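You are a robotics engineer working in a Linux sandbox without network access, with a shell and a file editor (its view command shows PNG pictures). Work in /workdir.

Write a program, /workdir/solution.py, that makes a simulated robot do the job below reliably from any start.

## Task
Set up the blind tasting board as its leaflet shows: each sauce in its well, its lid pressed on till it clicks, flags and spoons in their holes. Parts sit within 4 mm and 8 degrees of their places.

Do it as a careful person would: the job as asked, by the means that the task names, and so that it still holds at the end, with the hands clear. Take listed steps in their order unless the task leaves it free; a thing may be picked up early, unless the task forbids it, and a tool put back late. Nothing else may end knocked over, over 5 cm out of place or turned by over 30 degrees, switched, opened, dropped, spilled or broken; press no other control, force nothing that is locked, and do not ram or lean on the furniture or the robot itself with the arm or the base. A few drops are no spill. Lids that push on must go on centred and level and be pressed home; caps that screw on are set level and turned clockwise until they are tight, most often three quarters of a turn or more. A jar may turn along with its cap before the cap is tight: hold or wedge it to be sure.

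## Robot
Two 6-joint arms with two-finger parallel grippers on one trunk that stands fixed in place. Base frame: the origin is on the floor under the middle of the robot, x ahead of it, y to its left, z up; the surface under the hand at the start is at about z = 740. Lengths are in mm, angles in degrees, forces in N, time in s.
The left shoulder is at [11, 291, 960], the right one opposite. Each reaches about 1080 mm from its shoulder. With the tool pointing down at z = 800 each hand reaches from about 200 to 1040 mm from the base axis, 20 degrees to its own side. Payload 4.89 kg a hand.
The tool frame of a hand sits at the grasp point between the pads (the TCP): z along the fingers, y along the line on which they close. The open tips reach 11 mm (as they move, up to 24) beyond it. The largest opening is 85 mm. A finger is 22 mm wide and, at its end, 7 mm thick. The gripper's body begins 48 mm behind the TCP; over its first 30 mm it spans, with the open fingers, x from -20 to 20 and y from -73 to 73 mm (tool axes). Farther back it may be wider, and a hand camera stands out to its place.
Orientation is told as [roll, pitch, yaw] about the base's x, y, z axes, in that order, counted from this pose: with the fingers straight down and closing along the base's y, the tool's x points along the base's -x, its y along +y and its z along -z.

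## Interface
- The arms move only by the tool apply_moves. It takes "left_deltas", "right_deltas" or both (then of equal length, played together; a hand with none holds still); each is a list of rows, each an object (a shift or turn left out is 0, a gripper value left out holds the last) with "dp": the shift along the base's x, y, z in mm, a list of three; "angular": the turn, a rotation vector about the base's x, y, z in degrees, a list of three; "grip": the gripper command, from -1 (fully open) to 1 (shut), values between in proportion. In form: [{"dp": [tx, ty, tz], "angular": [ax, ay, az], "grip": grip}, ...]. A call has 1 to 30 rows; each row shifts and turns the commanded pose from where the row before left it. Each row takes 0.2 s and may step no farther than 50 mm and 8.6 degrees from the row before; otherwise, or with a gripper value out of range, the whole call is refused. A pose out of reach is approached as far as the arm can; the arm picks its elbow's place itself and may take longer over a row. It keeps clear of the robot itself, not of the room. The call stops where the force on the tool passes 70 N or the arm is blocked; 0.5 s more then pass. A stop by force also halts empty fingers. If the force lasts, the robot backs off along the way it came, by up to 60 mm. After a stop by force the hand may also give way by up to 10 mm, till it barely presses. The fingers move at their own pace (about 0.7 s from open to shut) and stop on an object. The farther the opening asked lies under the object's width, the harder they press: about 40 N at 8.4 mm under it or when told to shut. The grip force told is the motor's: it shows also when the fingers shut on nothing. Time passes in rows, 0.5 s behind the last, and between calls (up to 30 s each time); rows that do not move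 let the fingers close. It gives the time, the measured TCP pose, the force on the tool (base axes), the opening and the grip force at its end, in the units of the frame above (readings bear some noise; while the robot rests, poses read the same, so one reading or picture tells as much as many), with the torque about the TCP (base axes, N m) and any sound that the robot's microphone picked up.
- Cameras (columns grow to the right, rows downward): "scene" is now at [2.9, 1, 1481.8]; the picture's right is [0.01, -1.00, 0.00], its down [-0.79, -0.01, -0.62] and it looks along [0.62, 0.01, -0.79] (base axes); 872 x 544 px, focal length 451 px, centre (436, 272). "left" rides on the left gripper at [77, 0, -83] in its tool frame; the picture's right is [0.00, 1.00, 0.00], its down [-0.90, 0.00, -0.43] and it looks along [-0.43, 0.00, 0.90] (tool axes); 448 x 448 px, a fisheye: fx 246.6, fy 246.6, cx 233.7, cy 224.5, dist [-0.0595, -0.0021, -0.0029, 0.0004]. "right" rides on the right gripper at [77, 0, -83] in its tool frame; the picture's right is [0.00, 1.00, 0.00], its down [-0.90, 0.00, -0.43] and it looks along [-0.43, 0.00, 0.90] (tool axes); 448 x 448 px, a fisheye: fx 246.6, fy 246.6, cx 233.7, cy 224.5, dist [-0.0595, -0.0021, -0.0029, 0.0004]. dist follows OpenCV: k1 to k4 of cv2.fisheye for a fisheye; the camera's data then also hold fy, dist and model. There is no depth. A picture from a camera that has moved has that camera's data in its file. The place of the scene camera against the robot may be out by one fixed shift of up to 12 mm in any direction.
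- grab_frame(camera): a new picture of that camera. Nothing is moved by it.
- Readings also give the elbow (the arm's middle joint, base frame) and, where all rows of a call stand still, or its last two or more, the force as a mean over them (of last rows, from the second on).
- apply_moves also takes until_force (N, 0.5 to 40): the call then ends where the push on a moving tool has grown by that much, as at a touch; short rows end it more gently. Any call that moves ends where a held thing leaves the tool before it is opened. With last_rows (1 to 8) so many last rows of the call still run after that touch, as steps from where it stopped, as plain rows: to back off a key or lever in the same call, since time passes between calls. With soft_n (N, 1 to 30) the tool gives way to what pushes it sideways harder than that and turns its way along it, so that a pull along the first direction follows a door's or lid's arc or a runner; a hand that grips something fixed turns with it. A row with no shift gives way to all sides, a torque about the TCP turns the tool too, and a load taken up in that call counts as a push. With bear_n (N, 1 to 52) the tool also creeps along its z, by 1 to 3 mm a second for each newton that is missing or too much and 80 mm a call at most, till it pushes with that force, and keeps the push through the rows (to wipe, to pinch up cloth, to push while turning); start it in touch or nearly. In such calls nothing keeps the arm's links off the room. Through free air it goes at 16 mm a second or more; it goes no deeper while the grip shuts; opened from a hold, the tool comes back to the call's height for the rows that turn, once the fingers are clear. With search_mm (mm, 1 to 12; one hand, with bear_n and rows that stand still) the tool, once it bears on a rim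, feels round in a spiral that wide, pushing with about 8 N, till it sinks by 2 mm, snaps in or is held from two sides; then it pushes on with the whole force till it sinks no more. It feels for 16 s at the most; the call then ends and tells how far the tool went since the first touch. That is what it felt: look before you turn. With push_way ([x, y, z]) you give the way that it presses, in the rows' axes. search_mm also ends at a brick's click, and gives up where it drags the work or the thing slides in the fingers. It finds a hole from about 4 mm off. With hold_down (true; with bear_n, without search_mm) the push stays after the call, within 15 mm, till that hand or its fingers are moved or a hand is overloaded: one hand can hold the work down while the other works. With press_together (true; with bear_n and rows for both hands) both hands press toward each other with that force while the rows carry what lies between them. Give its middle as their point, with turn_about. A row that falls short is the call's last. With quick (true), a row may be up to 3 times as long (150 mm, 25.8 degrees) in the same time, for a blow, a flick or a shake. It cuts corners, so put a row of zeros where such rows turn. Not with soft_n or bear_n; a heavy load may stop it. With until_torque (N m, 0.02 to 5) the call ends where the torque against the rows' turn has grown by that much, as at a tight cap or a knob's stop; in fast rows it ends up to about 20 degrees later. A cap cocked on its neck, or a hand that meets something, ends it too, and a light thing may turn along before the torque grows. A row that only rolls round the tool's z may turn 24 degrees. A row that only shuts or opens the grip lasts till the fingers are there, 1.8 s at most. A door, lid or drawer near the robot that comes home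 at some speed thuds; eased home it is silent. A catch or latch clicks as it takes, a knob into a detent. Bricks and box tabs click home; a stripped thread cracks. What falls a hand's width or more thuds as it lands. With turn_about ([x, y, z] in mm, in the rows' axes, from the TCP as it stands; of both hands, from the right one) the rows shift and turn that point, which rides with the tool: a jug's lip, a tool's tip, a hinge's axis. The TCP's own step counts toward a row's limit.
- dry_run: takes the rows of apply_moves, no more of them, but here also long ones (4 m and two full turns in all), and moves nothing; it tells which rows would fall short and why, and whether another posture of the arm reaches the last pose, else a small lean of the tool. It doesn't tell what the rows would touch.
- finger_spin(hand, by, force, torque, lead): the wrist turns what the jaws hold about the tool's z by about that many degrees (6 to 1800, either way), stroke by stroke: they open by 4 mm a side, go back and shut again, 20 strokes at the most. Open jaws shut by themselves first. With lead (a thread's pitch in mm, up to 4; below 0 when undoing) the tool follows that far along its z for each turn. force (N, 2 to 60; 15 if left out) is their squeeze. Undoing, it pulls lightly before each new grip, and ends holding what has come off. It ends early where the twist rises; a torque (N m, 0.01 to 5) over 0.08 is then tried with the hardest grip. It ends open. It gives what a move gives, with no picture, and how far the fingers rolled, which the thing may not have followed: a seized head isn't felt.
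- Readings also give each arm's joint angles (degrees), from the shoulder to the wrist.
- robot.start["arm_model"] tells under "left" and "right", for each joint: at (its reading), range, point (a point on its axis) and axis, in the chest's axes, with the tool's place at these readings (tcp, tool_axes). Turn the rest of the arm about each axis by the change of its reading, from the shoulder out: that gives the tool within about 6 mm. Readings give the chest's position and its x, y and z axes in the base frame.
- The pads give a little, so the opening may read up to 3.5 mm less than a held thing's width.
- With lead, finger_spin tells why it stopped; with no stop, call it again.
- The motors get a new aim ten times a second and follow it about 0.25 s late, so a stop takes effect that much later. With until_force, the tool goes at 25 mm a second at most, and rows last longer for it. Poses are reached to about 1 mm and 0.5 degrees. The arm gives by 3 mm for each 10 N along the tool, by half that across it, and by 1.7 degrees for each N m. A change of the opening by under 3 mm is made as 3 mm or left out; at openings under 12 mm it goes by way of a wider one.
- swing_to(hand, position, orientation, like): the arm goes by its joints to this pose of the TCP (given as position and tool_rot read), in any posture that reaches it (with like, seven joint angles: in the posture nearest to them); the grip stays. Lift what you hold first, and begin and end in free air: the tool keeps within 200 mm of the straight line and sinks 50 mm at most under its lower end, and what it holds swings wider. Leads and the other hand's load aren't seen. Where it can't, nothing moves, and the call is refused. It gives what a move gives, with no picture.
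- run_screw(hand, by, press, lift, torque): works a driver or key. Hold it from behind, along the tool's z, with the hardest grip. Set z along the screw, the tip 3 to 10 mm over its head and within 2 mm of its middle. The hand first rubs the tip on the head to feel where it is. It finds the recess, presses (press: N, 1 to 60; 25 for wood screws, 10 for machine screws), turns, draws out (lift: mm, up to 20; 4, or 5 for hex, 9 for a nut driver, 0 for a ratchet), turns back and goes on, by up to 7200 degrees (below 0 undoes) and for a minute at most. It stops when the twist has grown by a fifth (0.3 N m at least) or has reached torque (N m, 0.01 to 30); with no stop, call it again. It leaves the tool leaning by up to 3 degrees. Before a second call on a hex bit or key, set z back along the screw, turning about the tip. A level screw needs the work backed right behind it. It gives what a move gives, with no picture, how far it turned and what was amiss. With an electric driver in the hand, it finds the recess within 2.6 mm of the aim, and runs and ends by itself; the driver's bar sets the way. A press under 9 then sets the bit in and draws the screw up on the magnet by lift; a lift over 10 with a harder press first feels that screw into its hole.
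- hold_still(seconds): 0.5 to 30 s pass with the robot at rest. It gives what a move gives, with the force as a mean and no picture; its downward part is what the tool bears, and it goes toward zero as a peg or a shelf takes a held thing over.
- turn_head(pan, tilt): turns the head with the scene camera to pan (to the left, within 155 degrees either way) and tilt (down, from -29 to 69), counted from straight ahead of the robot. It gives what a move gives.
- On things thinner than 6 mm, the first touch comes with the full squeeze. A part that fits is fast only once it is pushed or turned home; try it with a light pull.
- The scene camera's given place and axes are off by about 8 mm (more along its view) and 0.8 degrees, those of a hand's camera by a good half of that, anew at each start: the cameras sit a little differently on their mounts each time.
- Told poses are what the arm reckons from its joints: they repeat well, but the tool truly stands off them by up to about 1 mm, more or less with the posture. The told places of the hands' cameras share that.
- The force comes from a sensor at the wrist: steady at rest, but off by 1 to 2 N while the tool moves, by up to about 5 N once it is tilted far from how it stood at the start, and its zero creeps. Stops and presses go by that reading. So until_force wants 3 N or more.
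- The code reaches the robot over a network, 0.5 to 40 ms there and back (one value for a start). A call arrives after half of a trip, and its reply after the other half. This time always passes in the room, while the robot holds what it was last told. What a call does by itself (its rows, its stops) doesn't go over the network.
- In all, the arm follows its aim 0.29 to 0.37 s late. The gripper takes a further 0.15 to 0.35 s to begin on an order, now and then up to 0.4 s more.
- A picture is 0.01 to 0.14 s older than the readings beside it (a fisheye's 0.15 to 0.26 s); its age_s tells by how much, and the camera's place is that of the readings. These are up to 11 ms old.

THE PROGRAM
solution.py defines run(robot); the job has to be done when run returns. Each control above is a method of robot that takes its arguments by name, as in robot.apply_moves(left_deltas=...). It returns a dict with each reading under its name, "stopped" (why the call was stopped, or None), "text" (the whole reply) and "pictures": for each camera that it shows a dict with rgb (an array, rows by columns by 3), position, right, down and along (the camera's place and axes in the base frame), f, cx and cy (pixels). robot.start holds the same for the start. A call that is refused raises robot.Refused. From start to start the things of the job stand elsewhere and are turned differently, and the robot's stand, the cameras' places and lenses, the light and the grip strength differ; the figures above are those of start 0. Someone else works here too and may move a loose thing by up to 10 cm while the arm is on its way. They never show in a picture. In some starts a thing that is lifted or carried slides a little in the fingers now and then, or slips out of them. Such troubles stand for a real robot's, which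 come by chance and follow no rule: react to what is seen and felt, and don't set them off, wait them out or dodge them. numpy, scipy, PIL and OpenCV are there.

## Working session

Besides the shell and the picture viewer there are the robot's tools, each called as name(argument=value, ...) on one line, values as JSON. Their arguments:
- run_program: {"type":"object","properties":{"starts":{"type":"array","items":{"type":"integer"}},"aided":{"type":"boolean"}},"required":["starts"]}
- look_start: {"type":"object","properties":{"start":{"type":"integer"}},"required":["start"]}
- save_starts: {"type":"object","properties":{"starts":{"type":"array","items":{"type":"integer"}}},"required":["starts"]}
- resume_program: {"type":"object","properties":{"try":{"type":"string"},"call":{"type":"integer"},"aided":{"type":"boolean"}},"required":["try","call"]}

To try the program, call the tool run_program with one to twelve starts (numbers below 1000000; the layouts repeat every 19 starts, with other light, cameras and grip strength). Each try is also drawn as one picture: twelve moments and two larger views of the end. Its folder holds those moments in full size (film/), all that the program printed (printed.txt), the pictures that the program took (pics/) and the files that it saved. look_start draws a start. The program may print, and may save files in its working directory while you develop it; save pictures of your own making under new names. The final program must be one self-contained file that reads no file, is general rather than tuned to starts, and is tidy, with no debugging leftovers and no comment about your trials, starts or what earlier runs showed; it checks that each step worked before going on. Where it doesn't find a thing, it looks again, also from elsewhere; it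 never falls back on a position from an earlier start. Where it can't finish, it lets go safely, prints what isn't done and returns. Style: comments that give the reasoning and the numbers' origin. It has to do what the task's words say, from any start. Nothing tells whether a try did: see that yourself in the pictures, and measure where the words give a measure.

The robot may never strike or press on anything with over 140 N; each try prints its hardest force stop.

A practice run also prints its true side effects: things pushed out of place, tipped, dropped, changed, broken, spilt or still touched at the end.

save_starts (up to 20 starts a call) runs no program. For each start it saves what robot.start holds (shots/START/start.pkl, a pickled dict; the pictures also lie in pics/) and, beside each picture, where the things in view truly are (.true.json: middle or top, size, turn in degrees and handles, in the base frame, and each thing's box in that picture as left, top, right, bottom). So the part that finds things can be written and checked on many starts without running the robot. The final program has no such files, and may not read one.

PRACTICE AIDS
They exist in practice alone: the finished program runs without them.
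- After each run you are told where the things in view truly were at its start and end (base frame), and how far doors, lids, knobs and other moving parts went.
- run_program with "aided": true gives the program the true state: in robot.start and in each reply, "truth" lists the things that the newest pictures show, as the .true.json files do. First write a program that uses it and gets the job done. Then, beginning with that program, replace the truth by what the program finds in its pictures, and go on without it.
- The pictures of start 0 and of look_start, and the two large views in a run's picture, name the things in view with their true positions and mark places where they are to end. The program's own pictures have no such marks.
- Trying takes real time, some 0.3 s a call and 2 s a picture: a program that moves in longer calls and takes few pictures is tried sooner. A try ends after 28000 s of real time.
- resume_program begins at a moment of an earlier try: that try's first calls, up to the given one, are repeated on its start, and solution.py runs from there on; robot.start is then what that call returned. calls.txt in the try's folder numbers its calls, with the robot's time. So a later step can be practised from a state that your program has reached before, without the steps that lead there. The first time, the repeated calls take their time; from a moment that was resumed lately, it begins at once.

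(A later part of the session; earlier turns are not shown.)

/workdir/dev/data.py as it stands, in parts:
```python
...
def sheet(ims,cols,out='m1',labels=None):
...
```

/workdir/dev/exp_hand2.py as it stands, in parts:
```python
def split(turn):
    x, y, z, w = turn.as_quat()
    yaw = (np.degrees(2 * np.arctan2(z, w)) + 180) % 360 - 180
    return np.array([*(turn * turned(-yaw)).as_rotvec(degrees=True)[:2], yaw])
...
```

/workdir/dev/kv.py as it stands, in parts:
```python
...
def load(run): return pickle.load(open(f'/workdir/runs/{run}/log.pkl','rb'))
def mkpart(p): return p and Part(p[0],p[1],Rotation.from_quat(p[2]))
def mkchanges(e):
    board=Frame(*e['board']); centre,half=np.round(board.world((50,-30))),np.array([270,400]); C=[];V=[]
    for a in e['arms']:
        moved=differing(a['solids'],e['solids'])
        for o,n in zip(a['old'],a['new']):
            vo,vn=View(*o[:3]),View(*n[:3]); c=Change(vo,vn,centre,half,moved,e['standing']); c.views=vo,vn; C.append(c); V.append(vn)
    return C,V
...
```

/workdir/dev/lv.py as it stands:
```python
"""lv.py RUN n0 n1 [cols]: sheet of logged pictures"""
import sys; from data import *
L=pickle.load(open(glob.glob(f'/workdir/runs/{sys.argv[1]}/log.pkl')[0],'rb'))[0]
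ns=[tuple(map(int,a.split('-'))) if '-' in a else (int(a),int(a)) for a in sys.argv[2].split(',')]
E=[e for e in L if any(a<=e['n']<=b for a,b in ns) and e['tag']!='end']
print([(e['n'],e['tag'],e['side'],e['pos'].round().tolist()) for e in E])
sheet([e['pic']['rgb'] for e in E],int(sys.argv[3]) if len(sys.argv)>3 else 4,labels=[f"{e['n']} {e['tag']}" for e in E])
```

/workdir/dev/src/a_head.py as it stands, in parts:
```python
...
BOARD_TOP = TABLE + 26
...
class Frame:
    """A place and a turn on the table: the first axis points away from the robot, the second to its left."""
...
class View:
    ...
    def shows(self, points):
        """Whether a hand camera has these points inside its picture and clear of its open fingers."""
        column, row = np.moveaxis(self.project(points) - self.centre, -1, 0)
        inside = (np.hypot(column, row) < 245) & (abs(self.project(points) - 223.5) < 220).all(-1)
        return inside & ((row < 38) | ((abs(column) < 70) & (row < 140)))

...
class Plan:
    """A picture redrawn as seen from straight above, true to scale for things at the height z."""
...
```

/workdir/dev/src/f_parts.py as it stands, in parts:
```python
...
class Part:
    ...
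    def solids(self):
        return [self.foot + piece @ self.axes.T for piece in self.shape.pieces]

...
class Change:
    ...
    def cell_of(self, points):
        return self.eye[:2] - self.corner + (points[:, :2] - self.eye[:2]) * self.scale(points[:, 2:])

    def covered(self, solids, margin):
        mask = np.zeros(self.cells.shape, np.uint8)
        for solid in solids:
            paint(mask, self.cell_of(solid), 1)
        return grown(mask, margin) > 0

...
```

```bash
cd /workdir/dev; cat > kc.py <<'EOF'
"""kc.py run:n ...: one row for each case, raw crops about the fitted part from the three best views"""
from kv import *
ims=[];lab=[]; cache={}
for a in sys.argv[1:]:
    run,n=a.split(':'); run=run.replace('_','_start')
    if run not in cache: cache[run]=load(run)[1]
    e=[e for e in cache[run] if e['n']==int(n)][0]; C,V=mkchanges(e); part=mkpart(e['part'])
    order=sorted(range(len(V)),key=lambda k:np.linalg.norm(V[k].position-part.middle)+1000*(not V[k].shows(part.middle)))[:3]
    for k in order:
        v,c=V[k],C[k]; r=75; ij=c.cell_of(part.middle[None])[0]
        P=Plan(v,Frame(*(c.corner+ij),0),(r,r),BOARD_TOP,0.7).rgb.clip(0,255).astype(np.uint8)
        m=np.zeros(c.cells.shape+(3,),np.uint8); m[...,0]=c.cells.clip(0)*255; m[...,2]=(-c.cells).clip(0)*120; m[c.cells==0]=70
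        mask=c.covered(part.solids(),0).astype(np.uint8); m[cv2.dilate(mask,np.ones((3,3)))-mask>0]=(0,255,0)
        i,j=ij.astype(int); m=cv2.resize(np.pad(m,((300,300),(300,300),(0,0)))[i+300-r:i+300+r,j+300-r:j+300+r],P.shape[:2])
        ims+=[P[::-1,::-1],m[::-1,::-1]]; lab+=[a+' '+e['name'],'']
sheet(ims,6,labels=lab)
EOF
python kc.py 016_16:860 016_16:1209 016_16:1546 016_18:595 016_18:1020 016_18:1467 016_18:1801
```

```text
(no output)
```

View /workdir/dev/m1.png

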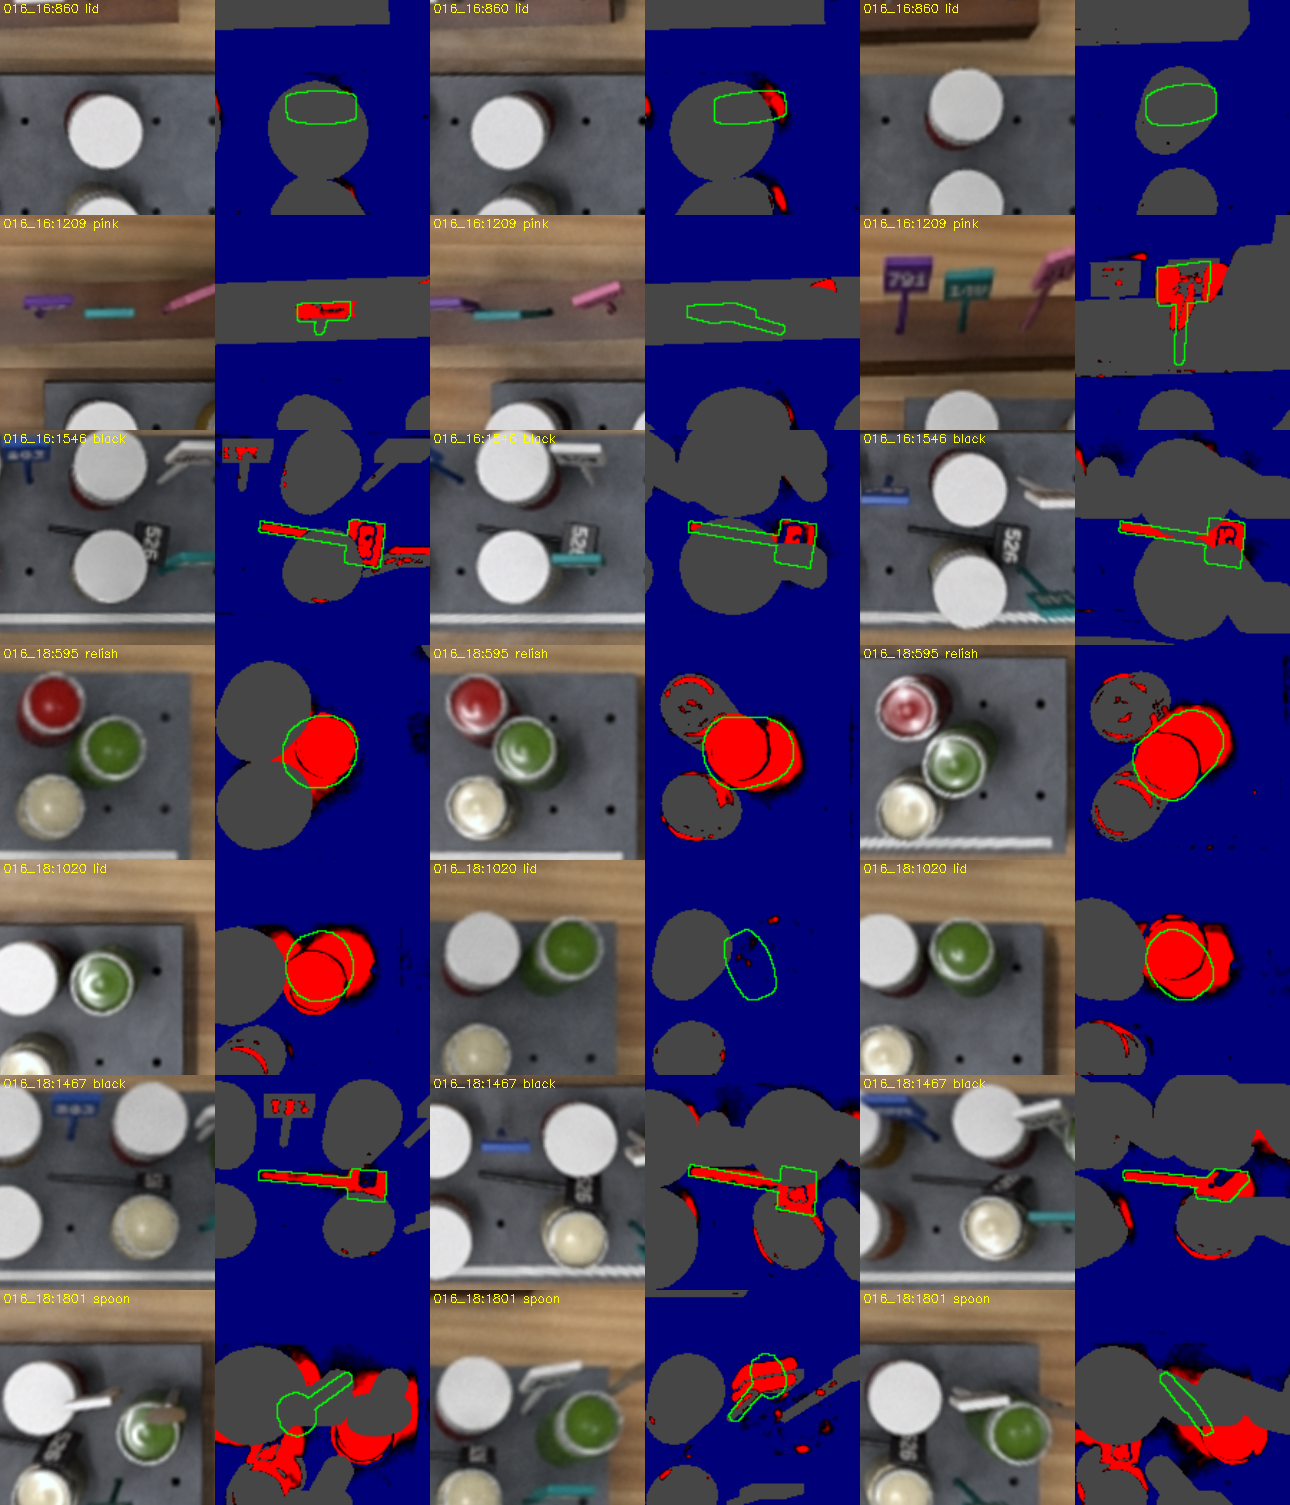

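```bash
cd /workdir/runs; df -h /workdir | tail -1; du -sh . ; sed -n '855,875p' 016_start17/calls.txt | cut -c1-330; cd ../dev; python lv.py 016_start17 173,179,283-287,312-316 4
```

```text
/dev/vda        252G  4.8G   77G   6% /
3.3G	.
855 1231.7 s apply_moves
856 1233.5 s apply_moves
857 1235.2 s apply_moves
858 1235.6 s dry_run
859 1251.5 s apply_moves
860 1254.0 s apply_moves
861 1254.9 s apply_moves
862 1255.8 s apply_moves
863 1258.6 s apply_moves
864 1259.9 s apply_moves
865 1261.4 s apply_moves
866 1262.7 s apply_moves
867 1264.2 s apply_moves
868 1265.3 s apply_moves
869 1266.2 s apply_moves
870 1267.1 s apply_moves
871 1268.0 s apply_moves
872 1268.8 s apply_moves
873 1269.7 s apply_moves
874 1270.6 s apply_moves
875 1271.5 s apply_moves
[(173, 'pick_round<place', 'right', [266.0, 63.0, 779.0]), (179, 'insert<place', 'right', [434.0, 180.0, 812.0]), (287, 'pick_round<place', 'right', [263.0, 57.0, 893.0]), (316, 'pick_round<place', 'left', [262.0, 58.0, 892.0])]
```

View /workdir/dev/m1.png

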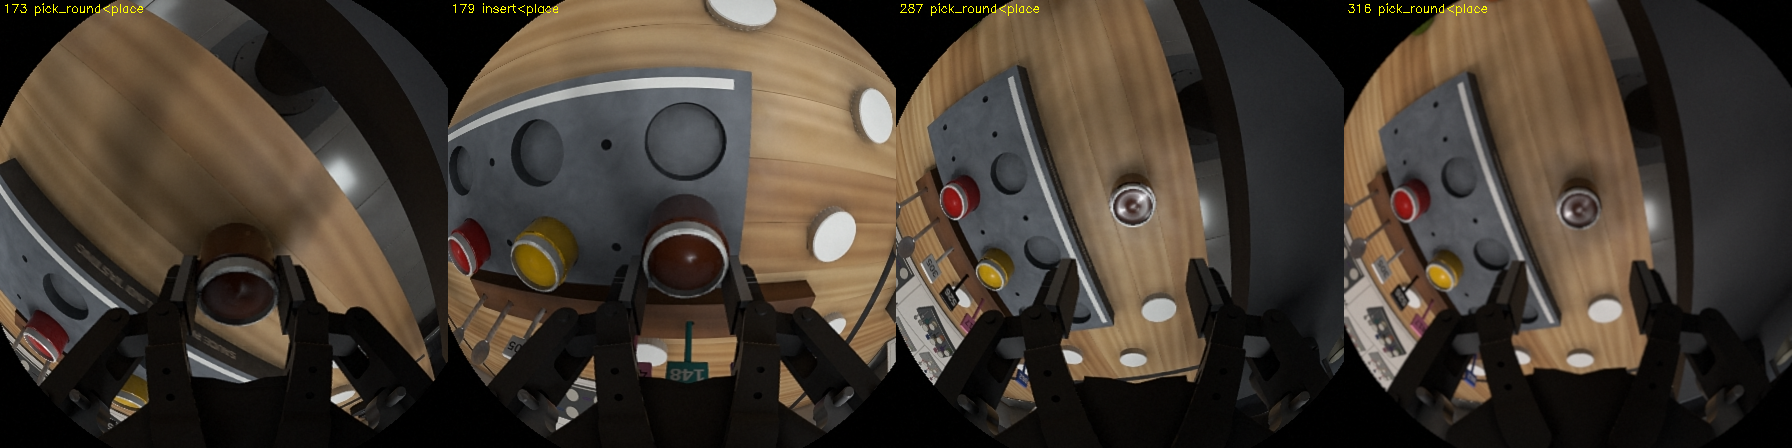

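View /workdir/runs/016_start17/film.png

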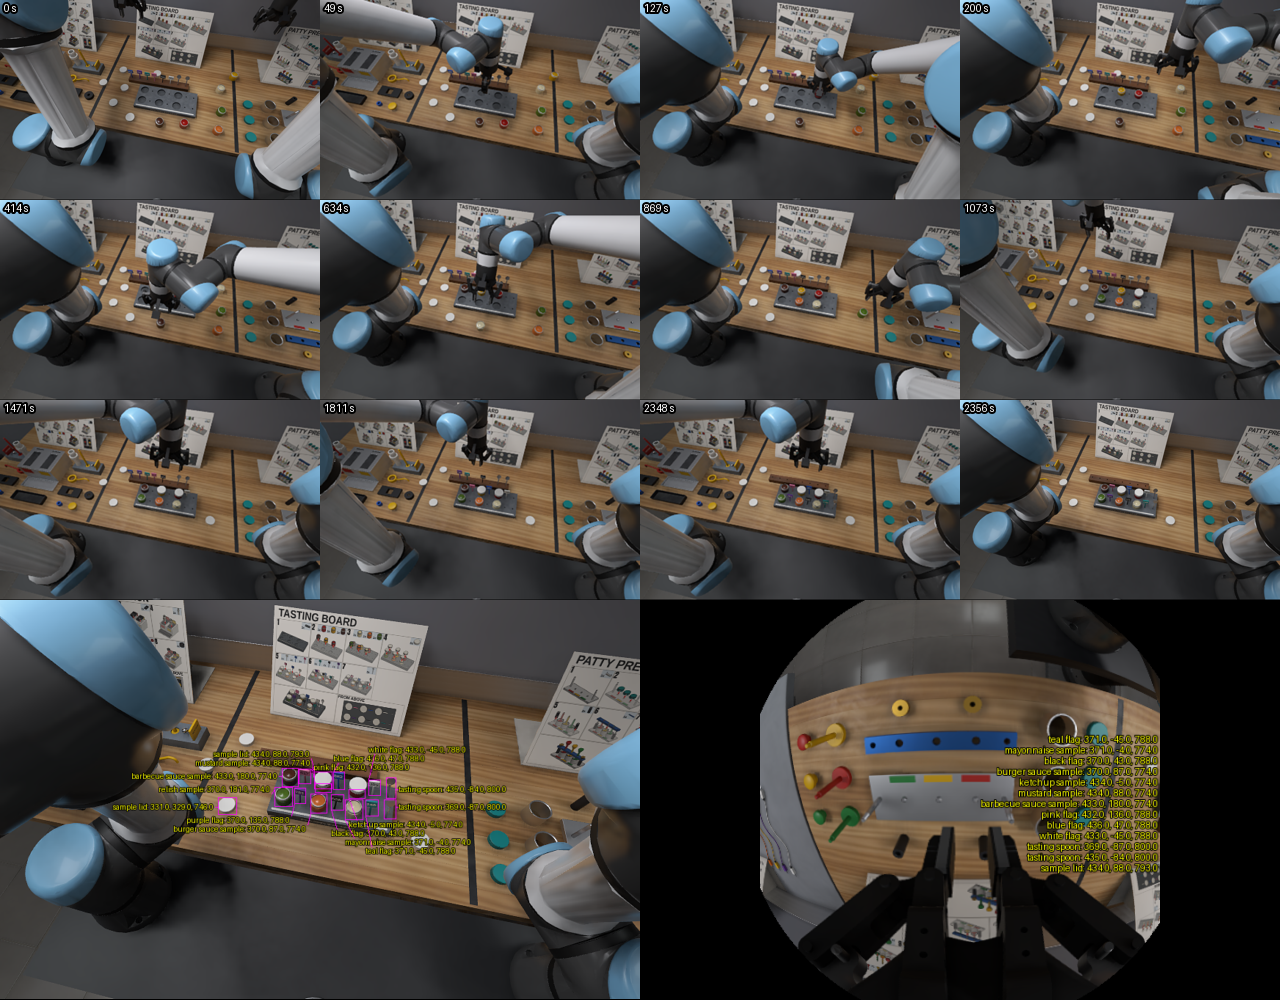

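```bash
cd /workdir/runs; sed -n '/lid of the relish/,/the blue flag/p' 016_start17/notes.txt | cut -c1-200 | tail -12; cd ../dev; python - <<'EOF'
import pickle,numpy as np
s=pickle.load(open('/workdir/shots/0/start.pkl','rb'))
m=s['arm_model']['left']
for k in m: print(k, np.round(m[k],2).tolist())
EOF
```

```text
[989] SETBACK place lid the arm fell short
[993] SETBACK place lid the arm fell short
[997] SETBACK place lid the arm fell short
[1001] SETBACK place lid the arm fell short
[1003] ===== the white flag
[1007] rack -25 [-0.11  0.3 ] 0.0
[1022] rack -25 [ 0.02 -0.21] -0.08
[1030] picked white hole None [ -0.05  -0.   -84.  ] 4.8
[1037] lowered 4.4 aim [0.35 0.49]
[1038] searched [-3.7  6.4 -5.3] [8.4, -11.0, 7.9]
[1055] stands white (array([433.46, -45.23, 791.47]), 'tilt', 6, 'axis', array([-0.06,  0.08,  0.99])) extra True TRUTH [([433.0, -45.0, 788.0], 4, -90.0)]
[1055] ===== the blue flag
at [21.01, 12.42, 0.0, 84.78, 97.2, 89.99, 21.0]
range [[-170.0, 170.0], [-95.0, 112.0], [0.0, 0.0], [2.0, 164.0], [-66.0, 273.0], [-170.0, 170.0], [-175.0, 175.0]]
point [[60.0, 420.0, 0.0], [10.5, 291.2, 0.0], [10.5, 291.2, 0.0], [142.8, 380.7, 415.1], [505.9, 241.2, 365.9], [460.3, 122.7, 365.9], [553.7, 86.8, 265.9]]
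axis [[0.0, 0.0, -1.0], [0.36, 0.93, 0.0], [0.0, 0.0, 0.0], [0.36, 0.93, 0.0], [-0.36, -0.93, 0.0], [0.93, -0.36, 0.0], [0.0, 0.0, 1.0]]Traceback (most recent call last):
  File "<stdin>", line 4, in <module>
    return _wrapfunc(a, 'round', decimals=decimals, out=out)
    return _wrapit(obj, method, *args, **kwds)
    result = getattr(arr, method)(*args, **kwds)
numpy._core._exceptions._UFuncOutputCastingError: Cannot cast ufunc 'multiply' output from dtype('float64') to dtype('bool') with casting rule 'same_kind'
```

```bash
cd /workdir/dev; wc -l src/*; cat src/g_sight.py
```

```text
  243 src/a_head.py
  180 src/b_arm.py
  116 src/c_round.py
   69 src/d_rack.py
  122 src/e_scene.py
  250 src/f_parts.py
  181 src/g_sight.py
  192 src/h_job.py
  174 src/i_run.py
   38 src/x_collect.py
   72 src/x_hook.py
   28 src/x_reach.py
 1665 total


TALLEST = HOLE_FLOOR + SPOON.height
HOVER, LOOKOUT = TABLE + 190, TABLE + 260
VIEWPOINTS = {"right": [(10, -200), (170, -200), (170, -30)], "left": [(10, 140), (170, 140), (10, -30)]}
LOOKOUTS = [(170, -90), (170, -280), (10, -280), (10, -30), (170, 30), (170, 230), (10, 230),
            (90, -380), (90, -180), (-60, -160), (-60, 110), (90, 130), (90, 330)]
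Backdrop = namedtuple("Backdrop", "board views solids")


class Observer:
    """Moves the empty hands about to keep the scene up to date. One arm works at a time, the other is parked."""

    def __init__(self, robot):
        self.robot, self.scene = robot, Scene()
        self.arms = [Arm(robot, "right"), Arm(robot, "left")]
        self.arm = None

    def other(self, arm):
        return self.arms[arm is self.arms[0]]

    def use(self, arm):
        self.other(arm).park()
        self.arm = arm
        return arm

    def arm_for(self, source, *targets):
        def effort(arm):
            far = max(arm.distance(p) for p in (source, *targets))
            return arm.distance(source) + 10 * max(far - FAR_REACH + 30, 0) - 120 * (arm is self.arm)
        return self.use(min(self.arms, key=effort))

    def view_from(self, xy, z, yaw):
        arm = self.arm
        arm.travel([*arm.within_reach(xy), z], turned(yaw), max(z, min(arm.position[2], LOOKOUT)))
        return arm.look()

    def find_board(self):
        picture = self.robot.start["pictures"]["scene"]
        for head in ((0, 52), (25, 52), (-25, 52), (0, 40), (0, 65), None):
            self.scene.board = find_board(View(picture), (550, 0), (350, 450), range(-40, 41, 2))
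            if self.scene.board:
                return
            if head:
                for arm in self.arms:
                    arm.park()
                self.robot.turn_head(pan=head[0], tilt=head[1])
                picture = self.robot.grab_frame(camera="scene")["pictures"]["scene"]
        raise Setback("the board is not to be seen")

    def calibrate(self, arm):
        self.use(arm).grip(85)
        board, side = self.scene.board, arm.outward
        poses = [(20, -30, LOOKOUT, 0), (20, 100 * side - 30, 900, 0), (0, -30, 900, 90 * side),
                 (20, -100 * side - 30, 900, 0), (0, -30, 900, -90 * side)]
        views = [self.view_from(board.world(p[:2]), p[2], board.yaw + p[3]) for p in poses]
        self.scene.board = find_board(views[0], board.xy, (110, 110), board.yaw + np.arange(-20, 21, 2)) or board
        fit = fit_mount([v.picture for v in views], self.scene.board, arm.mount)
        if not fit:
            raise Setback("the hand camera does not show the board well")
        arm.mount, self.scene.board = fit
        arm.white = np.median([stripe_white(View(v.picture, arm.mount), self.scene.board) for v in views], 0)
        arm.calibrated = True
        note("calibrated", arm.side, arm.mount, self.scene.board.xy, self.scene.board.yaw, arm.white)

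    def get_bearings(self):
        if not self.scene.board:
            self.find_board()
        for arm in self.arms:
            if not arm.calibrated:
                self.calibrate(arm)
        self.find_rack()
        for arm in (self.arm, self.other(self.arm)):
            self.renew_backdrop(arm)

    def sight_board(self, view):
        """Brings the board's pose up to date; False if this picture didn't do and the hand went elsewhere for it."""
        arm, known = self.arm, self.scene.board
        board = at_once = fit_board(view, known)
        if not board:
            arm.rise(min(arm.position[2] + 90, LOOKOUT))
            board = fit_board(arm.look(), known)
            note("board from higher up", bool(board))
        if not board:
            view = self.view_from(known.world((20, -30)), LOOKOUT, known.yaw)
            rough = find_board(view, known.xy, (120, 120), known.yaw + np.arange(-30, 31, 2))
            board = rough and fit_board(view, align_board(view, rough, 10))
            note("board found anew", board and (board.xy, board.yaw))
        if not board:
            raise Setback("the board is not to be seen")
        self.scene.board = board
        return bool(at_once)

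    def lookouts(self, near):
        board = self.scene.board
        for ab in sorted(LOOKOUTS, key=lambda ab: np.linalg.norm(board.world(ab) - [60, 0] - near[:2])):
            self.arm_for(board.world(ab)).grip(85)
            view = self.view_from(board.world(ab), LOOKOUT, board.yaw)
            self.scene.note_parts(view)
            yield view

    def whereabouts(self, name, near):
        views = self.lookouts(near)
        while not (known := [part for part in self.scene.loose if part.name == name]):
            if not next(views, None):
                raise Setback("it is not to be seen")
        return min(known, key=lambda part: np.linalg.norm(part.foot - near))

    def find_rack(self):
        scene = self.scene
        near = scene.rack.xy if scene.rack else scene.board.world((150, -30))
        for view in self.lookouts(near):
            rough = find_rack(view, Frame(*near, scene.board.yaw), (130, 170))
            rack = rough and fit_rack(view, rough)
            if rack:
                scene.rack = rack
                note("rack", rack.xy, rack.yaw)
                return
        raise Setback("the rack is not to be seen")

    def sight_rack(self):
        """Looks at the rack from the front: where it stands and, the first time, which slot holds what."""
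        scene = self.scene
        for back, lost in ((-25, False), (-5, False), (-25, True)):
            if lost:
                self.find_rack()
            if not self.arm or self.arm.distance(scene.rack.xy) > FAR_REACH:
                self.arm_for(scene.rack.xy)
            self.arm.grip(85)
            view = self.view_from(scene.rack.world((back, 0)), TABLE + 210, scene.rack.yaw)
            rack = fit_rack(view, scene.rack)
            if rack:
                note("rack", back, rack.xy - scene.rack.xy, rack.yaw - scene.rack.yaw)
                scene.rack = rack
                if not scene.rack_read:
                    scene.read_rack(view)
                return
        raise Setback("the rack is not seen well")

    def look_over(self, arm, board):
        self.use(arm).grip(85)
        views = [self.view_from(board.world(ab), LOOKOUT, board.yaw) for ab in VIEWPOINTS[arm.side]]
        for view in views:
            self.scene.note_parts(view)
        return views

    def renew_backdrop(self, arm):
        """Keeps pictures of how things stand, against which a part shows up wherever it may fall."""
        if not arm.backdrop or differing(arm.backdrop.solids, self.scene.solids()):
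            views = self.look_over(arm, self.scene.board)
            arm.backdrop = Backdrop(self.scene.board, views, self.scene.solids())

    def changes(self, arm, views):
        centre, half = np.round(self.scene.board.world((50, -30))), np.array([270, 400])
        moved, standing = differing(arm.backdrop.solids, self.scene.solids()), self.scene.standing()
        return [Change(old, new, centre, half, moved, standing) for old, new in zip(arm.backdrop.views, views)]

    def locate(self, name):
        """The pose of a part that has gone astray, or None if it can be picked up in the usual way."""
        scene, known = self.scene, list(self.scene.loose)
        views = {arm: self.look_over(arm, arm.backdrop.board) for arm in (self.arm, self.other(self.arm))}
        upright = [p for p in scene.loose if p.name == name and not any(p.near(k, 10) for k in known)]
        scene.loose = [p for p in scene.loose if p not in upright]
        changes = [change for arm in views for change in self.changes(arm, views[arm])]
        part = fit_fallen(name, changes, Relief(scene.solids(), 0))
        part = part and right_way_round(part, sum(views.values(), []))
        keep("locate", name, self, views, part, upright)
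        if part and not any(p.near(part, 7) for p in upright):
            return part
        scene.loose += upright
        return None

    def stick_stands(self, place):
        """Whether a flag or spoon has newly come to stand there."""
        arm = self.arm
        views = self.look_over(arm, arm.backdrop.board)
        changes = self.changes(arm, views)
        part = settle_pose(place, changes, 1.5, 150)
        stands = confirmed(part, changes, 1, 0.25) and part.near(place, 12, 15)
        keep("stands", place.name, self, {arm: views}, part, stands)
        return views if stands else None
```

```bash
cd /workdir/dev; cat src/f_parts.py src/e_scene.py
```

```text
UP = np.array([0.0, 0.0, 1.0])


def turned(yaw, lean=0.0):
    return Rotation.from_euler("yz", [lean, yaw], degrees=True)


def prism(outline, *levels):
    return np.vstack([at_height(outline, z) for z in levels])


def disc(radius):
    return radius * SPOKES[::3]


def oblong(a0, a1, b0, b1):
    return np.array([(a0, b0), (a0, b1), (a1, b1), (a1, b0)], float)


class Shape:
    """A kind of part as convex pieces about its own axis z, from its foot up; fingers close on it along y."""

    def __init__(self, pieces, width, opening, squeeze, pinch, depth, slack):
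        self.pieces, self.height = pieces, pieces[-1][:, 2].max()
        self.width, self.opening, self.squeeze = width, opening, squeeze
        self.pinch, self.depth, self.slack = pinch, depth, slack
        self.round = width > 20


STEM = [prism(disc(2.6)[::2], z, z + 31) for z in (0, 31)]
BOWL = np.array([(11 * c, y, 92 + 16 * s) for c, s in SPOKES[::4] for y in (-2, 2)])
JAR = Shape([prism(disc(21), 0, 32), prism(disc(19), 32, JAR_HEIGHT)], 41.5, 58, 36, 25.5, 12, 8)
LID = Shape([prism(disc(LID_RADIUS), 0, LID_HEIGHT)], 45.5, 62, 39, 7, 17, 4)
FLAG = Shape(STEM + [prism(oblong(-14, 14, -2.5, 2.5), 62, 84)], 4.8, 24, 0, 73, 12, 13)
SPOON = Shape([prism(disc(3.2)[::2], z, z + 39) for z in (0, 39)] + [BOWL], 4.5, 24, 0, 90, 12, 13)
SHAPES = {**dict.fromkeys(WELLS, JAR), "lid": LID, **dict.fromkeys(FLAG_HOLES, FLAG), "spoon": SPOON}


class Part:
    """A part's pose: the middle of its foot and its turn, in the base's axes or, while held, in the hand's."""

    def __init__(self, name, foot, turn=turned(0)):
        self.name, self.shape, self.foot, self.turn = name, SHAPES[name], np.array(foot, float), turn
        self.axes = turn.as_matrix()
        self.axis = self.axes[:, 2]
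        self.top, self.middle = (self.foot + self.axis * self.shape.height * k for k in (1, 0.5))

    @classmethod
    def standing(cls, name, top):
        return cls(name, top - UP * SHAPES[name].height)

    @classmethod
    def about(cls, name, middle, turn):
        return cls(name, middle - turn.apply(UP) * SHAPES[name].height / 2, turn)

    @property
    def tilt(self):
        return np.degrees(np.arccos(self.axis[2].clip(-1, 1)))

    def solids(self):
        return [self.foot + piece @ self.axes.T for piece in self.shape.pieces]

    def placed(self, frame):
        return Part(self.name, at_height(frame.world(self.foot[:2]), self.foot[2]), turned(frame.yaw) * self.turn)

    def flipped(self):
        return Part(self.name, self.top, self.turn * turned(0, 180))

    def near(self, other, distance, angle=15):
        return (self.name == other.name and np.linalg.norm(self.middle - other.middle) < distance
                and self.axis @ other.axis > np.cos(np.radians(angle)))


def paint(image, cells, value):
    """Fills the hull of these points, which are given as row and column."""
    cv2.fillConvexPoly(image, cv2.convexHull((cells[:, ::-1] * 16).astype(np.int32)), value, shift=4)


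def grown(image, radius):
    size = 2 * round(radius) + 1
    return cv2.dilate(image, cv2.getStructuringElement(cv2.MORPH_ELLIPSE, (size, size)))


class Relief:
    """How high the known things stand, at and within a margin of each spot in the arms' reach."""
    CORNER, SIZE = np.array([100, -600]), np.array([900, 1300])

    def __init__(self, solids, margin):
        z = np.full(self.SIZE, TABLE, np.float32)
        for solid in sorted(solids, key=lambda s: s[:, 2].max()):
            paint(z, solid[:, :2] - self.CORNER, solid[:, 2].max())
        self.z = grown(z, margin)

    def at(self, points):
        cells = np.round(points[..., :2] - self.CORNER).astype(int).clip(0, self.SIZE - 1)
        return self.z[cells[..., 0], cells[..., 1]]

    def overlap(self, points):
        """How far these points would have to rise to clear everything."""
        return (self.at(points) - points[..., 2]).max()


class Change:
    """Where two pictures from the same viewpoint differ, drawn on the level of the board's top, a millimetre a cell.

    A cell is 1 where something new shows, -1 where nothing does, and 0 where the pictures can't tell."""

    def __init__(self, before, after, centre, half, moved, standing):
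        self.eye, self.corner = after.position, centre - half
        plans = [Plan(view, Frame(*centre, 0), half, BOARD_TOP, 1.0) for view in (before, after)]
        old, new = (np.log(cv2.GaussianBlur(plan.rgb, (0, 0), 0.7) + 20) for plan in plans)
        clear = after.shows(at_height(plans[1].xy, BOARD_TOP))
        step = new - self.aligned(old, new, clear)
        step -= np.median(step[clear], 0) if clear.any() else 0
        self.step = step
        light = step.mean(-1)
        strength = np.maximum(np.ptp(step, axis=-1) / 0.13, np.maximum(light / 0.16, -light / 0.24))
        self.cells = (2 * (strength - 1)).clip(-1, 1).astype(np.float32)
        self.cells[(self.cells < 0) & self.covered(standing, 0)] = 0
        self.cells[self.covered(moved, 8) | ~clear] = 0

    @staticmethod
    def aligned(old, new, clear):
        """The old picture, shifted by the millimetre or so by which the two camera poses disagree."""
        weight = clear.astype(np.float32)
        edges = [cv2.Laplacian(cv2.GaussianBlur(p.mean(-1), (0, 0), 1.5), -1) * weight for p in (old, new)]
        match = cv2.matchTemplate(edges[0], edges[1][3:-3, 3:-3], cv2.TM_CCORR)
        i, j = np.unravel_index(cv2.resize(match, None, fx=5, fy=5, interpolation=cv2.INTER_CUBIC).argmax(), (35, 35))
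        shift = np.float32([[1, 0, (17 - j) / 5], [0, 1, (17 - i) / 5]])
        return cv2.warpAffine(old, shift, old.shape[1::-1], borderMode=cv2.BORDER_REPLICATE)

    def scale(self, z):
        return (self.eye[2] - BOARD_TOP) / (self.eye[2] - z)

    def cell_of(self, points):
        return self.eye[:2] - self.corner + (points[:, :2] - self.eye[:2]) * self.scale(points[:, 2:])

    def covered(self, solids, margin):
        mask = np.zeros(self.cells.shape, np.uint8)
        for solid in solids:
            paint(mask, self.cell_of(solid), 1)
        return grown(mask, margin) > 0

    def within(self, solids):
        """The cells that these solids would hide."""
        cells = [self.cell_of(solid) for solid in solids]
        every = np.vstack(cells)
        low, high = every.min(0).astype(int).clip(0), (every.max(0).astype(int) + 2).clip(0)
        window = self.cells[low[0]:high[0], low[1]:high[1]]
        mask = np.zeros(np.maximum(window.shape, 1), np.uint8)
        for piece in cells:
            paint(mask, piece - low, 1)
        return window[mask > 0] if window.size else np.zeros(0)


def agreement(part, changes):
    solids = part.solids()
    sunk = max(TABLE - 1 - min(solid[:, 2].min() for solid in solids), 0)
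    return sum(change.within(solids).sum() for change in changes) - 100 * sunk


def confirmed(part, changes, views, share):
    """Whether so many pictures show something new within the part's outline, filling that share of it."""
    cells = [change.within(part.solids()) for change in changes]
    new, old = np.array([(np.sum(c > 0), np.sum(c < 0)) for c in cells]).T
    return np.sum(new > 80) >= views and new.sum() > share * (new + old).sum()


def settle_pose(part, changes, spread, steps):
    """Shifts and turns the part by ever smaller random steps, keeping those that fit the pictures better."""
    random, best = np.random.default_rng(0), agreement(part, changes)
    lever = np.array([0.4 * part.shape.height] * 2 + [8]) if not part.shape.round else np.full(3, 20.0)
    for size in np.geomspace(spread, 0.4, steps):
        step = random.normal(0, size, 6) * (random.random(6) < 0.5)
        trial = Part.about(part.name, part.middle + step[:3], part.turn * Rotation.from_rotvec(step[3:] / lever))
        score = agreement(trial, changes)
        if score >= best:
            part, best = trial, score
    return part


def new_blobs(changes, relief):
    """The clusters of points in space at which the pictures agree on something new, the strongest first."""
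    size = changes[0].cells.shape
    xy = changes[0].corner + np.moveaxis(np.mgrid[:size[0]:2, :size[1]:2], 0, -1)
    levels = np.arange(TABLE + 2, TABLE + 112, 3)
    votes = np.zeros((len(levels), *xy.shape[:2]), np.float32)
    for change in changes:
        cells = grown(change.cells, 1)
        for k, z in enumerate(levels):
            at = change.cell_of(at_height(xy, z).reshape(-1, 3)).reshape(xy.shape).astype(np.float32)
            votes[k] += cv2.remap(cells, at[..., 1], at[..., 0], cv2.INTER_LINEAR)
    votes *= levels[:, None, None] > relief.at(xy) - 2
    labels, count = ndimage.label(votes > max(1.5, 0.55 * votes.max()), np.ones((3, 3, 3)))
    weights = ndimage.sum_labels(votes, labels, range(1, count + 1))
    blobs = [np.nonzero(labels == k + 1) for k in np.argsort(-weights)[:3] if weights[k] > 0.15 * weights.max()]
    return [at_height(xy[i, j], levels[k]) for k, i, j in blobs if len(k) > 20]


def fit_fallen(name, changes, relief):
    """The pose in which the part best accounts for what is new in the pictures, or None."""
    guesses = []
    for blob in new_blobs(changes, relief):
        middle = blob.mean(0)
        if SHAPES[name].round:
            turns = [turned(0)] + [turned(yaw, lean) for yaw in range(0, 360, 60) for lean in (35, 80)]
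            guesses += [Part.about(name, middle, turn) for turn in turns]
        else:
            way = np.linalg.svd(blob - middle, full_matrices=False)[2][0]
            for axis in (way, -way):
                turn = turned(np.degrees(np.arctan2(axis[1], axis[0])), np.degrees(np.arccos(axis[2])))
                guesses += [Part.about(name, middle - axis * back, turn * turned(spin))
                            for back in (0, 20) for spin in (30, 90, 150)]
    for keep, spread, steps in ((len(guesses), 8, 150), (5, 5, 500), (1, 2, 500)):
        guesses = [settle_pose(guess, changes, spread, steps) for guess in guesses[:keep]]
        guesses.sort(key=lambda part: -agreement(part, changes))
    return guesses[0] if guesses and confirmed(guesses[0], changes, 2, 0.45) else None


def facing(views, part, radius, height, side):
    """Colours on a circle about the part's axis, where the surface, which faces that way, is turned to a camera."""
    out = at_height(SPOKES, 0) @ part.axes.T
    points = part.foot + radius * out + height * part.axis
    normals = side[0] * out + side[1] * part.axis
    colours = [np.zeros((0, 3))]
    for view in views:
        sight = view.position - points
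        seen = (normals * sight).sum(1) > 0.3 * np.linalg.norm(sight, axis=1)
        colours.append(view.sample(points[None])[0][seen & view.shows(points)])
    return np.vstack(colours)


def right_way_round(part, views):
    """A jar's or lid's outline is the same both ways round: the pale neck, or the flat top, tells which end is which."""
    if part.shape is JAR:
        def neck(jar):
            colours = np.vstack([facing(views, jar, 19, 37, (1, 0)), facing(views, jar, 18, JAR_HEIGHT, (0, 1))])
            return np.median(pallor(colours)) if len(colours) else 0
        return max(part, part.flipped(), key=neck)
    if part.shape is LID:
        part = part if part.axis[2] > 0 else part.flipped()
        return part.flipped() if hollow(views, part) else part
    return part


def hollow(views, lid):
    rings = [np.median(facing(views, lid, r, LID_HEIGHT, (0, 1)).mean(1)) for r in (4, 10, 16, 19)]
    return min(rings) < 0.85 * max(rings)


WELL_FLOOR, HOLE_FLOOR, RACK_FLOOR = BOARD_TOP - 12, BOARD_TOP - 20, RACK_TOP - 20
LID_ON_JAR = WELL_FLOOR + 45.5
BOARD_OUTLINE = BOARD_FRONT, BOARD_BACK, BOARD_RIGHT, BOARD_LEFT


class Scene:
    """What is known of the things on the table. Parts in the rack and on the board are kept in their frames."""

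    def __init__(self):
        self.board = self.rack = None
        self.loose, self.done = [], []
        self.racked = [Part(name, [*slot, RACK_FLOOR], turned(90)) for slot in RACK_SLOTS for name in ("white", "spoon")]
        self.rack_read = False

    def standing(self):
        """The solids of the rack and of all known parts."""
        parts = self.loose + [p.placed(self.rack) for p in self.racked] + [p.placed(self.board) for p in self.done]
        bar = self.rack.world(oblong(-RACK_HALF[0], RACK_HALF[0], -RACK_HALF[1], RACK_HALF[1]))
        return [prism(bar, TABLE, RACK_TOP)] + [solid for part in parts for solid in part.solids()]

    def solids(self):
        return [prism(self.board.world(oblong(*BOARD_OUTLINE)), TABLE, BOARD_TOP)] + self.standing()

    def forget(self, part):
        self.loose = [p for p in self.loose if np.linalg.norm(p.middle[:2] - part.middle[:2]) > 30]

    def note_parts(self, view):
        """Enters the jars and lids that this picture shows standing on the table, and gives them."""
        height = view.position[2] - TABLE
        frame = Frame(*view.position[:2] + 0.1 * height * unit(self.board.yaw), self.board.yaw)
        seated = [part.name for part in self.done if part.shape is JAR]
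        parts = [Part.standing(name, top) for name, top in find_parts(view, frame, (0.65 * height, 0.85 * height))
                 if name not in seated and not box(self.board.local(top), *BOARD_OUTLINE)]
        for part in parts:
            self.forget(part)
            self.loose = [p for p in self.loose if p.name != part.name or p.shape is LID] + [part]
        return parts

    def read_rack(self, view):
        """Tells the flags by their colours; the two slots without a plate at that height hold the spoons."""
        seen = [plate_colour(view, self.rack, slot, RACK_FLOOR) for slot in RACK_SLOTS]
        names = [*FLAG_COLOURS, "spoon", "spoon"]
        cost = [[colour_distance(colour, FLAG_COLOURS.get(name, NO_FLAG)) for colour in seen] for name in names]
        slots = [RACK_SLOTS[k] for k in linear_sum_assignment(cost)[1]]
        self.racked = [Part(name, [*slot, RACK_FLOOR], turned(90)) for name, slot in zip(names, slots)]
        self.rack_read = True


def differing(one, other):
    """The solids that are in only one of the two lists."""
    def missing(these, those):
        return [a for a in these if not any(a.shape == b.shape and (abs(a - b) < (5, 5, 1)).all() for b in those)]
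    return missing(one, other) + missing(other, one)


class Grip:
    """A way to take a part: the hand is spun about the part's axis and leant away from it.

    Without a station the pads close where they usually do; with one, that far over the part's foot."""

    def __init__(self, part, spin, lean, station=None, opening=None):
        shape, askew = part.shape, abs((lean + 180) % 360 - 180)
        self.part, self.turn, self.opening = part, part.turn * turned(spin, lean), opening or shape.opening
        self.way = self.turn.apply(UP)
        self.ready = station is None and askew < 31
        self.passable = askew > 74 and (shape.round or (station or np.inf) < 46)
        self.sound = askew < 51 if station is None and not shape.round else shape.round or askew > 39
        if station is None and shape.round:
            station = shape.pinch + 9 * np.sin(np.radians(askew)) if askew < 51 else shape.height / 2
        self.tcp = part.foot + part.axis * (station or shape.pinch) + self.way * shape.depth

    def shift(self, by):
        self.part, self.tcp = Part(self.part.name, self.part.foot + by, self.part.turn), self.tcp + by

    def held(self, tcp):
        """The part in the axes of a hand that has closed on it with its TCP there."""
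        inverse = self.turn.inv()
        return Part(self.part.name, inverse.apply(self.part.foot - tcp) * [1, 0, 1], inverse * self.part.turn)

    def like(self, other):
        return np.linalg.norm(self.tcp - other.tcp) < 12 and (self.turn * other.turn.inv()).magnitude() < 0.4


def grips_on(part, steepest):
    """The grips on this part for which the hand tilts by no more than that."""
    shape, up = part.shape, part.axes[2]
    spins = np.degrees(np.arctan2(up[1], up[0])) + np.arange(0, 360, 15)
    if shape.round:
        holds = [(spin, None, None) for spin in spins]
    else:
        faces, edges = [(spin, None, None) for spin in (0, 180)], [(spin, shape.pinch, 44) for spin in (90, 270)]
        holds = faces + edges + [(spin, station, 20) for spin in spins for station in range(15, shape.pinch - 21, 10)]
    for spin, station, opening in holds:
        upright = np.degrees(np.arctan2(up[:2] @ unit(spin), up[2]))
        for lean in upright + np.arange(-45, 46, 15):
            grip = Grip(part, spin, lean, station, opening)
            *tilt, yaw = tilt_and_yaw(grip.turn)
            if grip.sound and np.hypot(*tilt) <= steepest + 1 and abs(yaw) < 106:
                yield grip


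def ranked_grips(part, solids, steepest, things):
    """The grips that keep clear of the known things, each with a cost; things maps what else is seen near the part."""
    tight, wide = Relief(solids, 2), Relief(solids, 8)
    for grip in grips_on(part, steepest):
        hand = np.vstack([hand_points(grip.opening), hand_points(part.shape.width)])
        points = grip.tcp + grip.turn.apply(hand)
        back = max(tight.overlap(points), 0) / grip.way[2]
        sweep = points + grip.way * (back + np.array([0.5, 20, 45, 80, 115]))[:, None, None]
        if back > part.shape.slack or tight.overlap(sweep) > 0:
            continue
        *tilt, yaw = tilt_and_yaw(grip.turn)
        cost = (0 if grip.ready else 20 if grip.passable else 60) + 0.7 * np.hypot(*tilt) + abs(yaw) / 30
        cost += back + np.clip(wide.overlap(sweep), 0, 20)
        if not part.shape.round and grip.passable:
            cost += np.linalg.norm(grip.tcp - grip.way * part.shape.depth - part.foot - 35 * part.axis) / 5
        if things is not None:
            cells = np.round((points[:, :2] - part.foot[:2]) / 2 + 65).astype(int).clip(0, 130)
            cost += 0.15 * things[cells[:, 0], cells[:, 1]] @ np.exp((TABLE - points[:, 2]) / 50)
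        yield cost, grip
```

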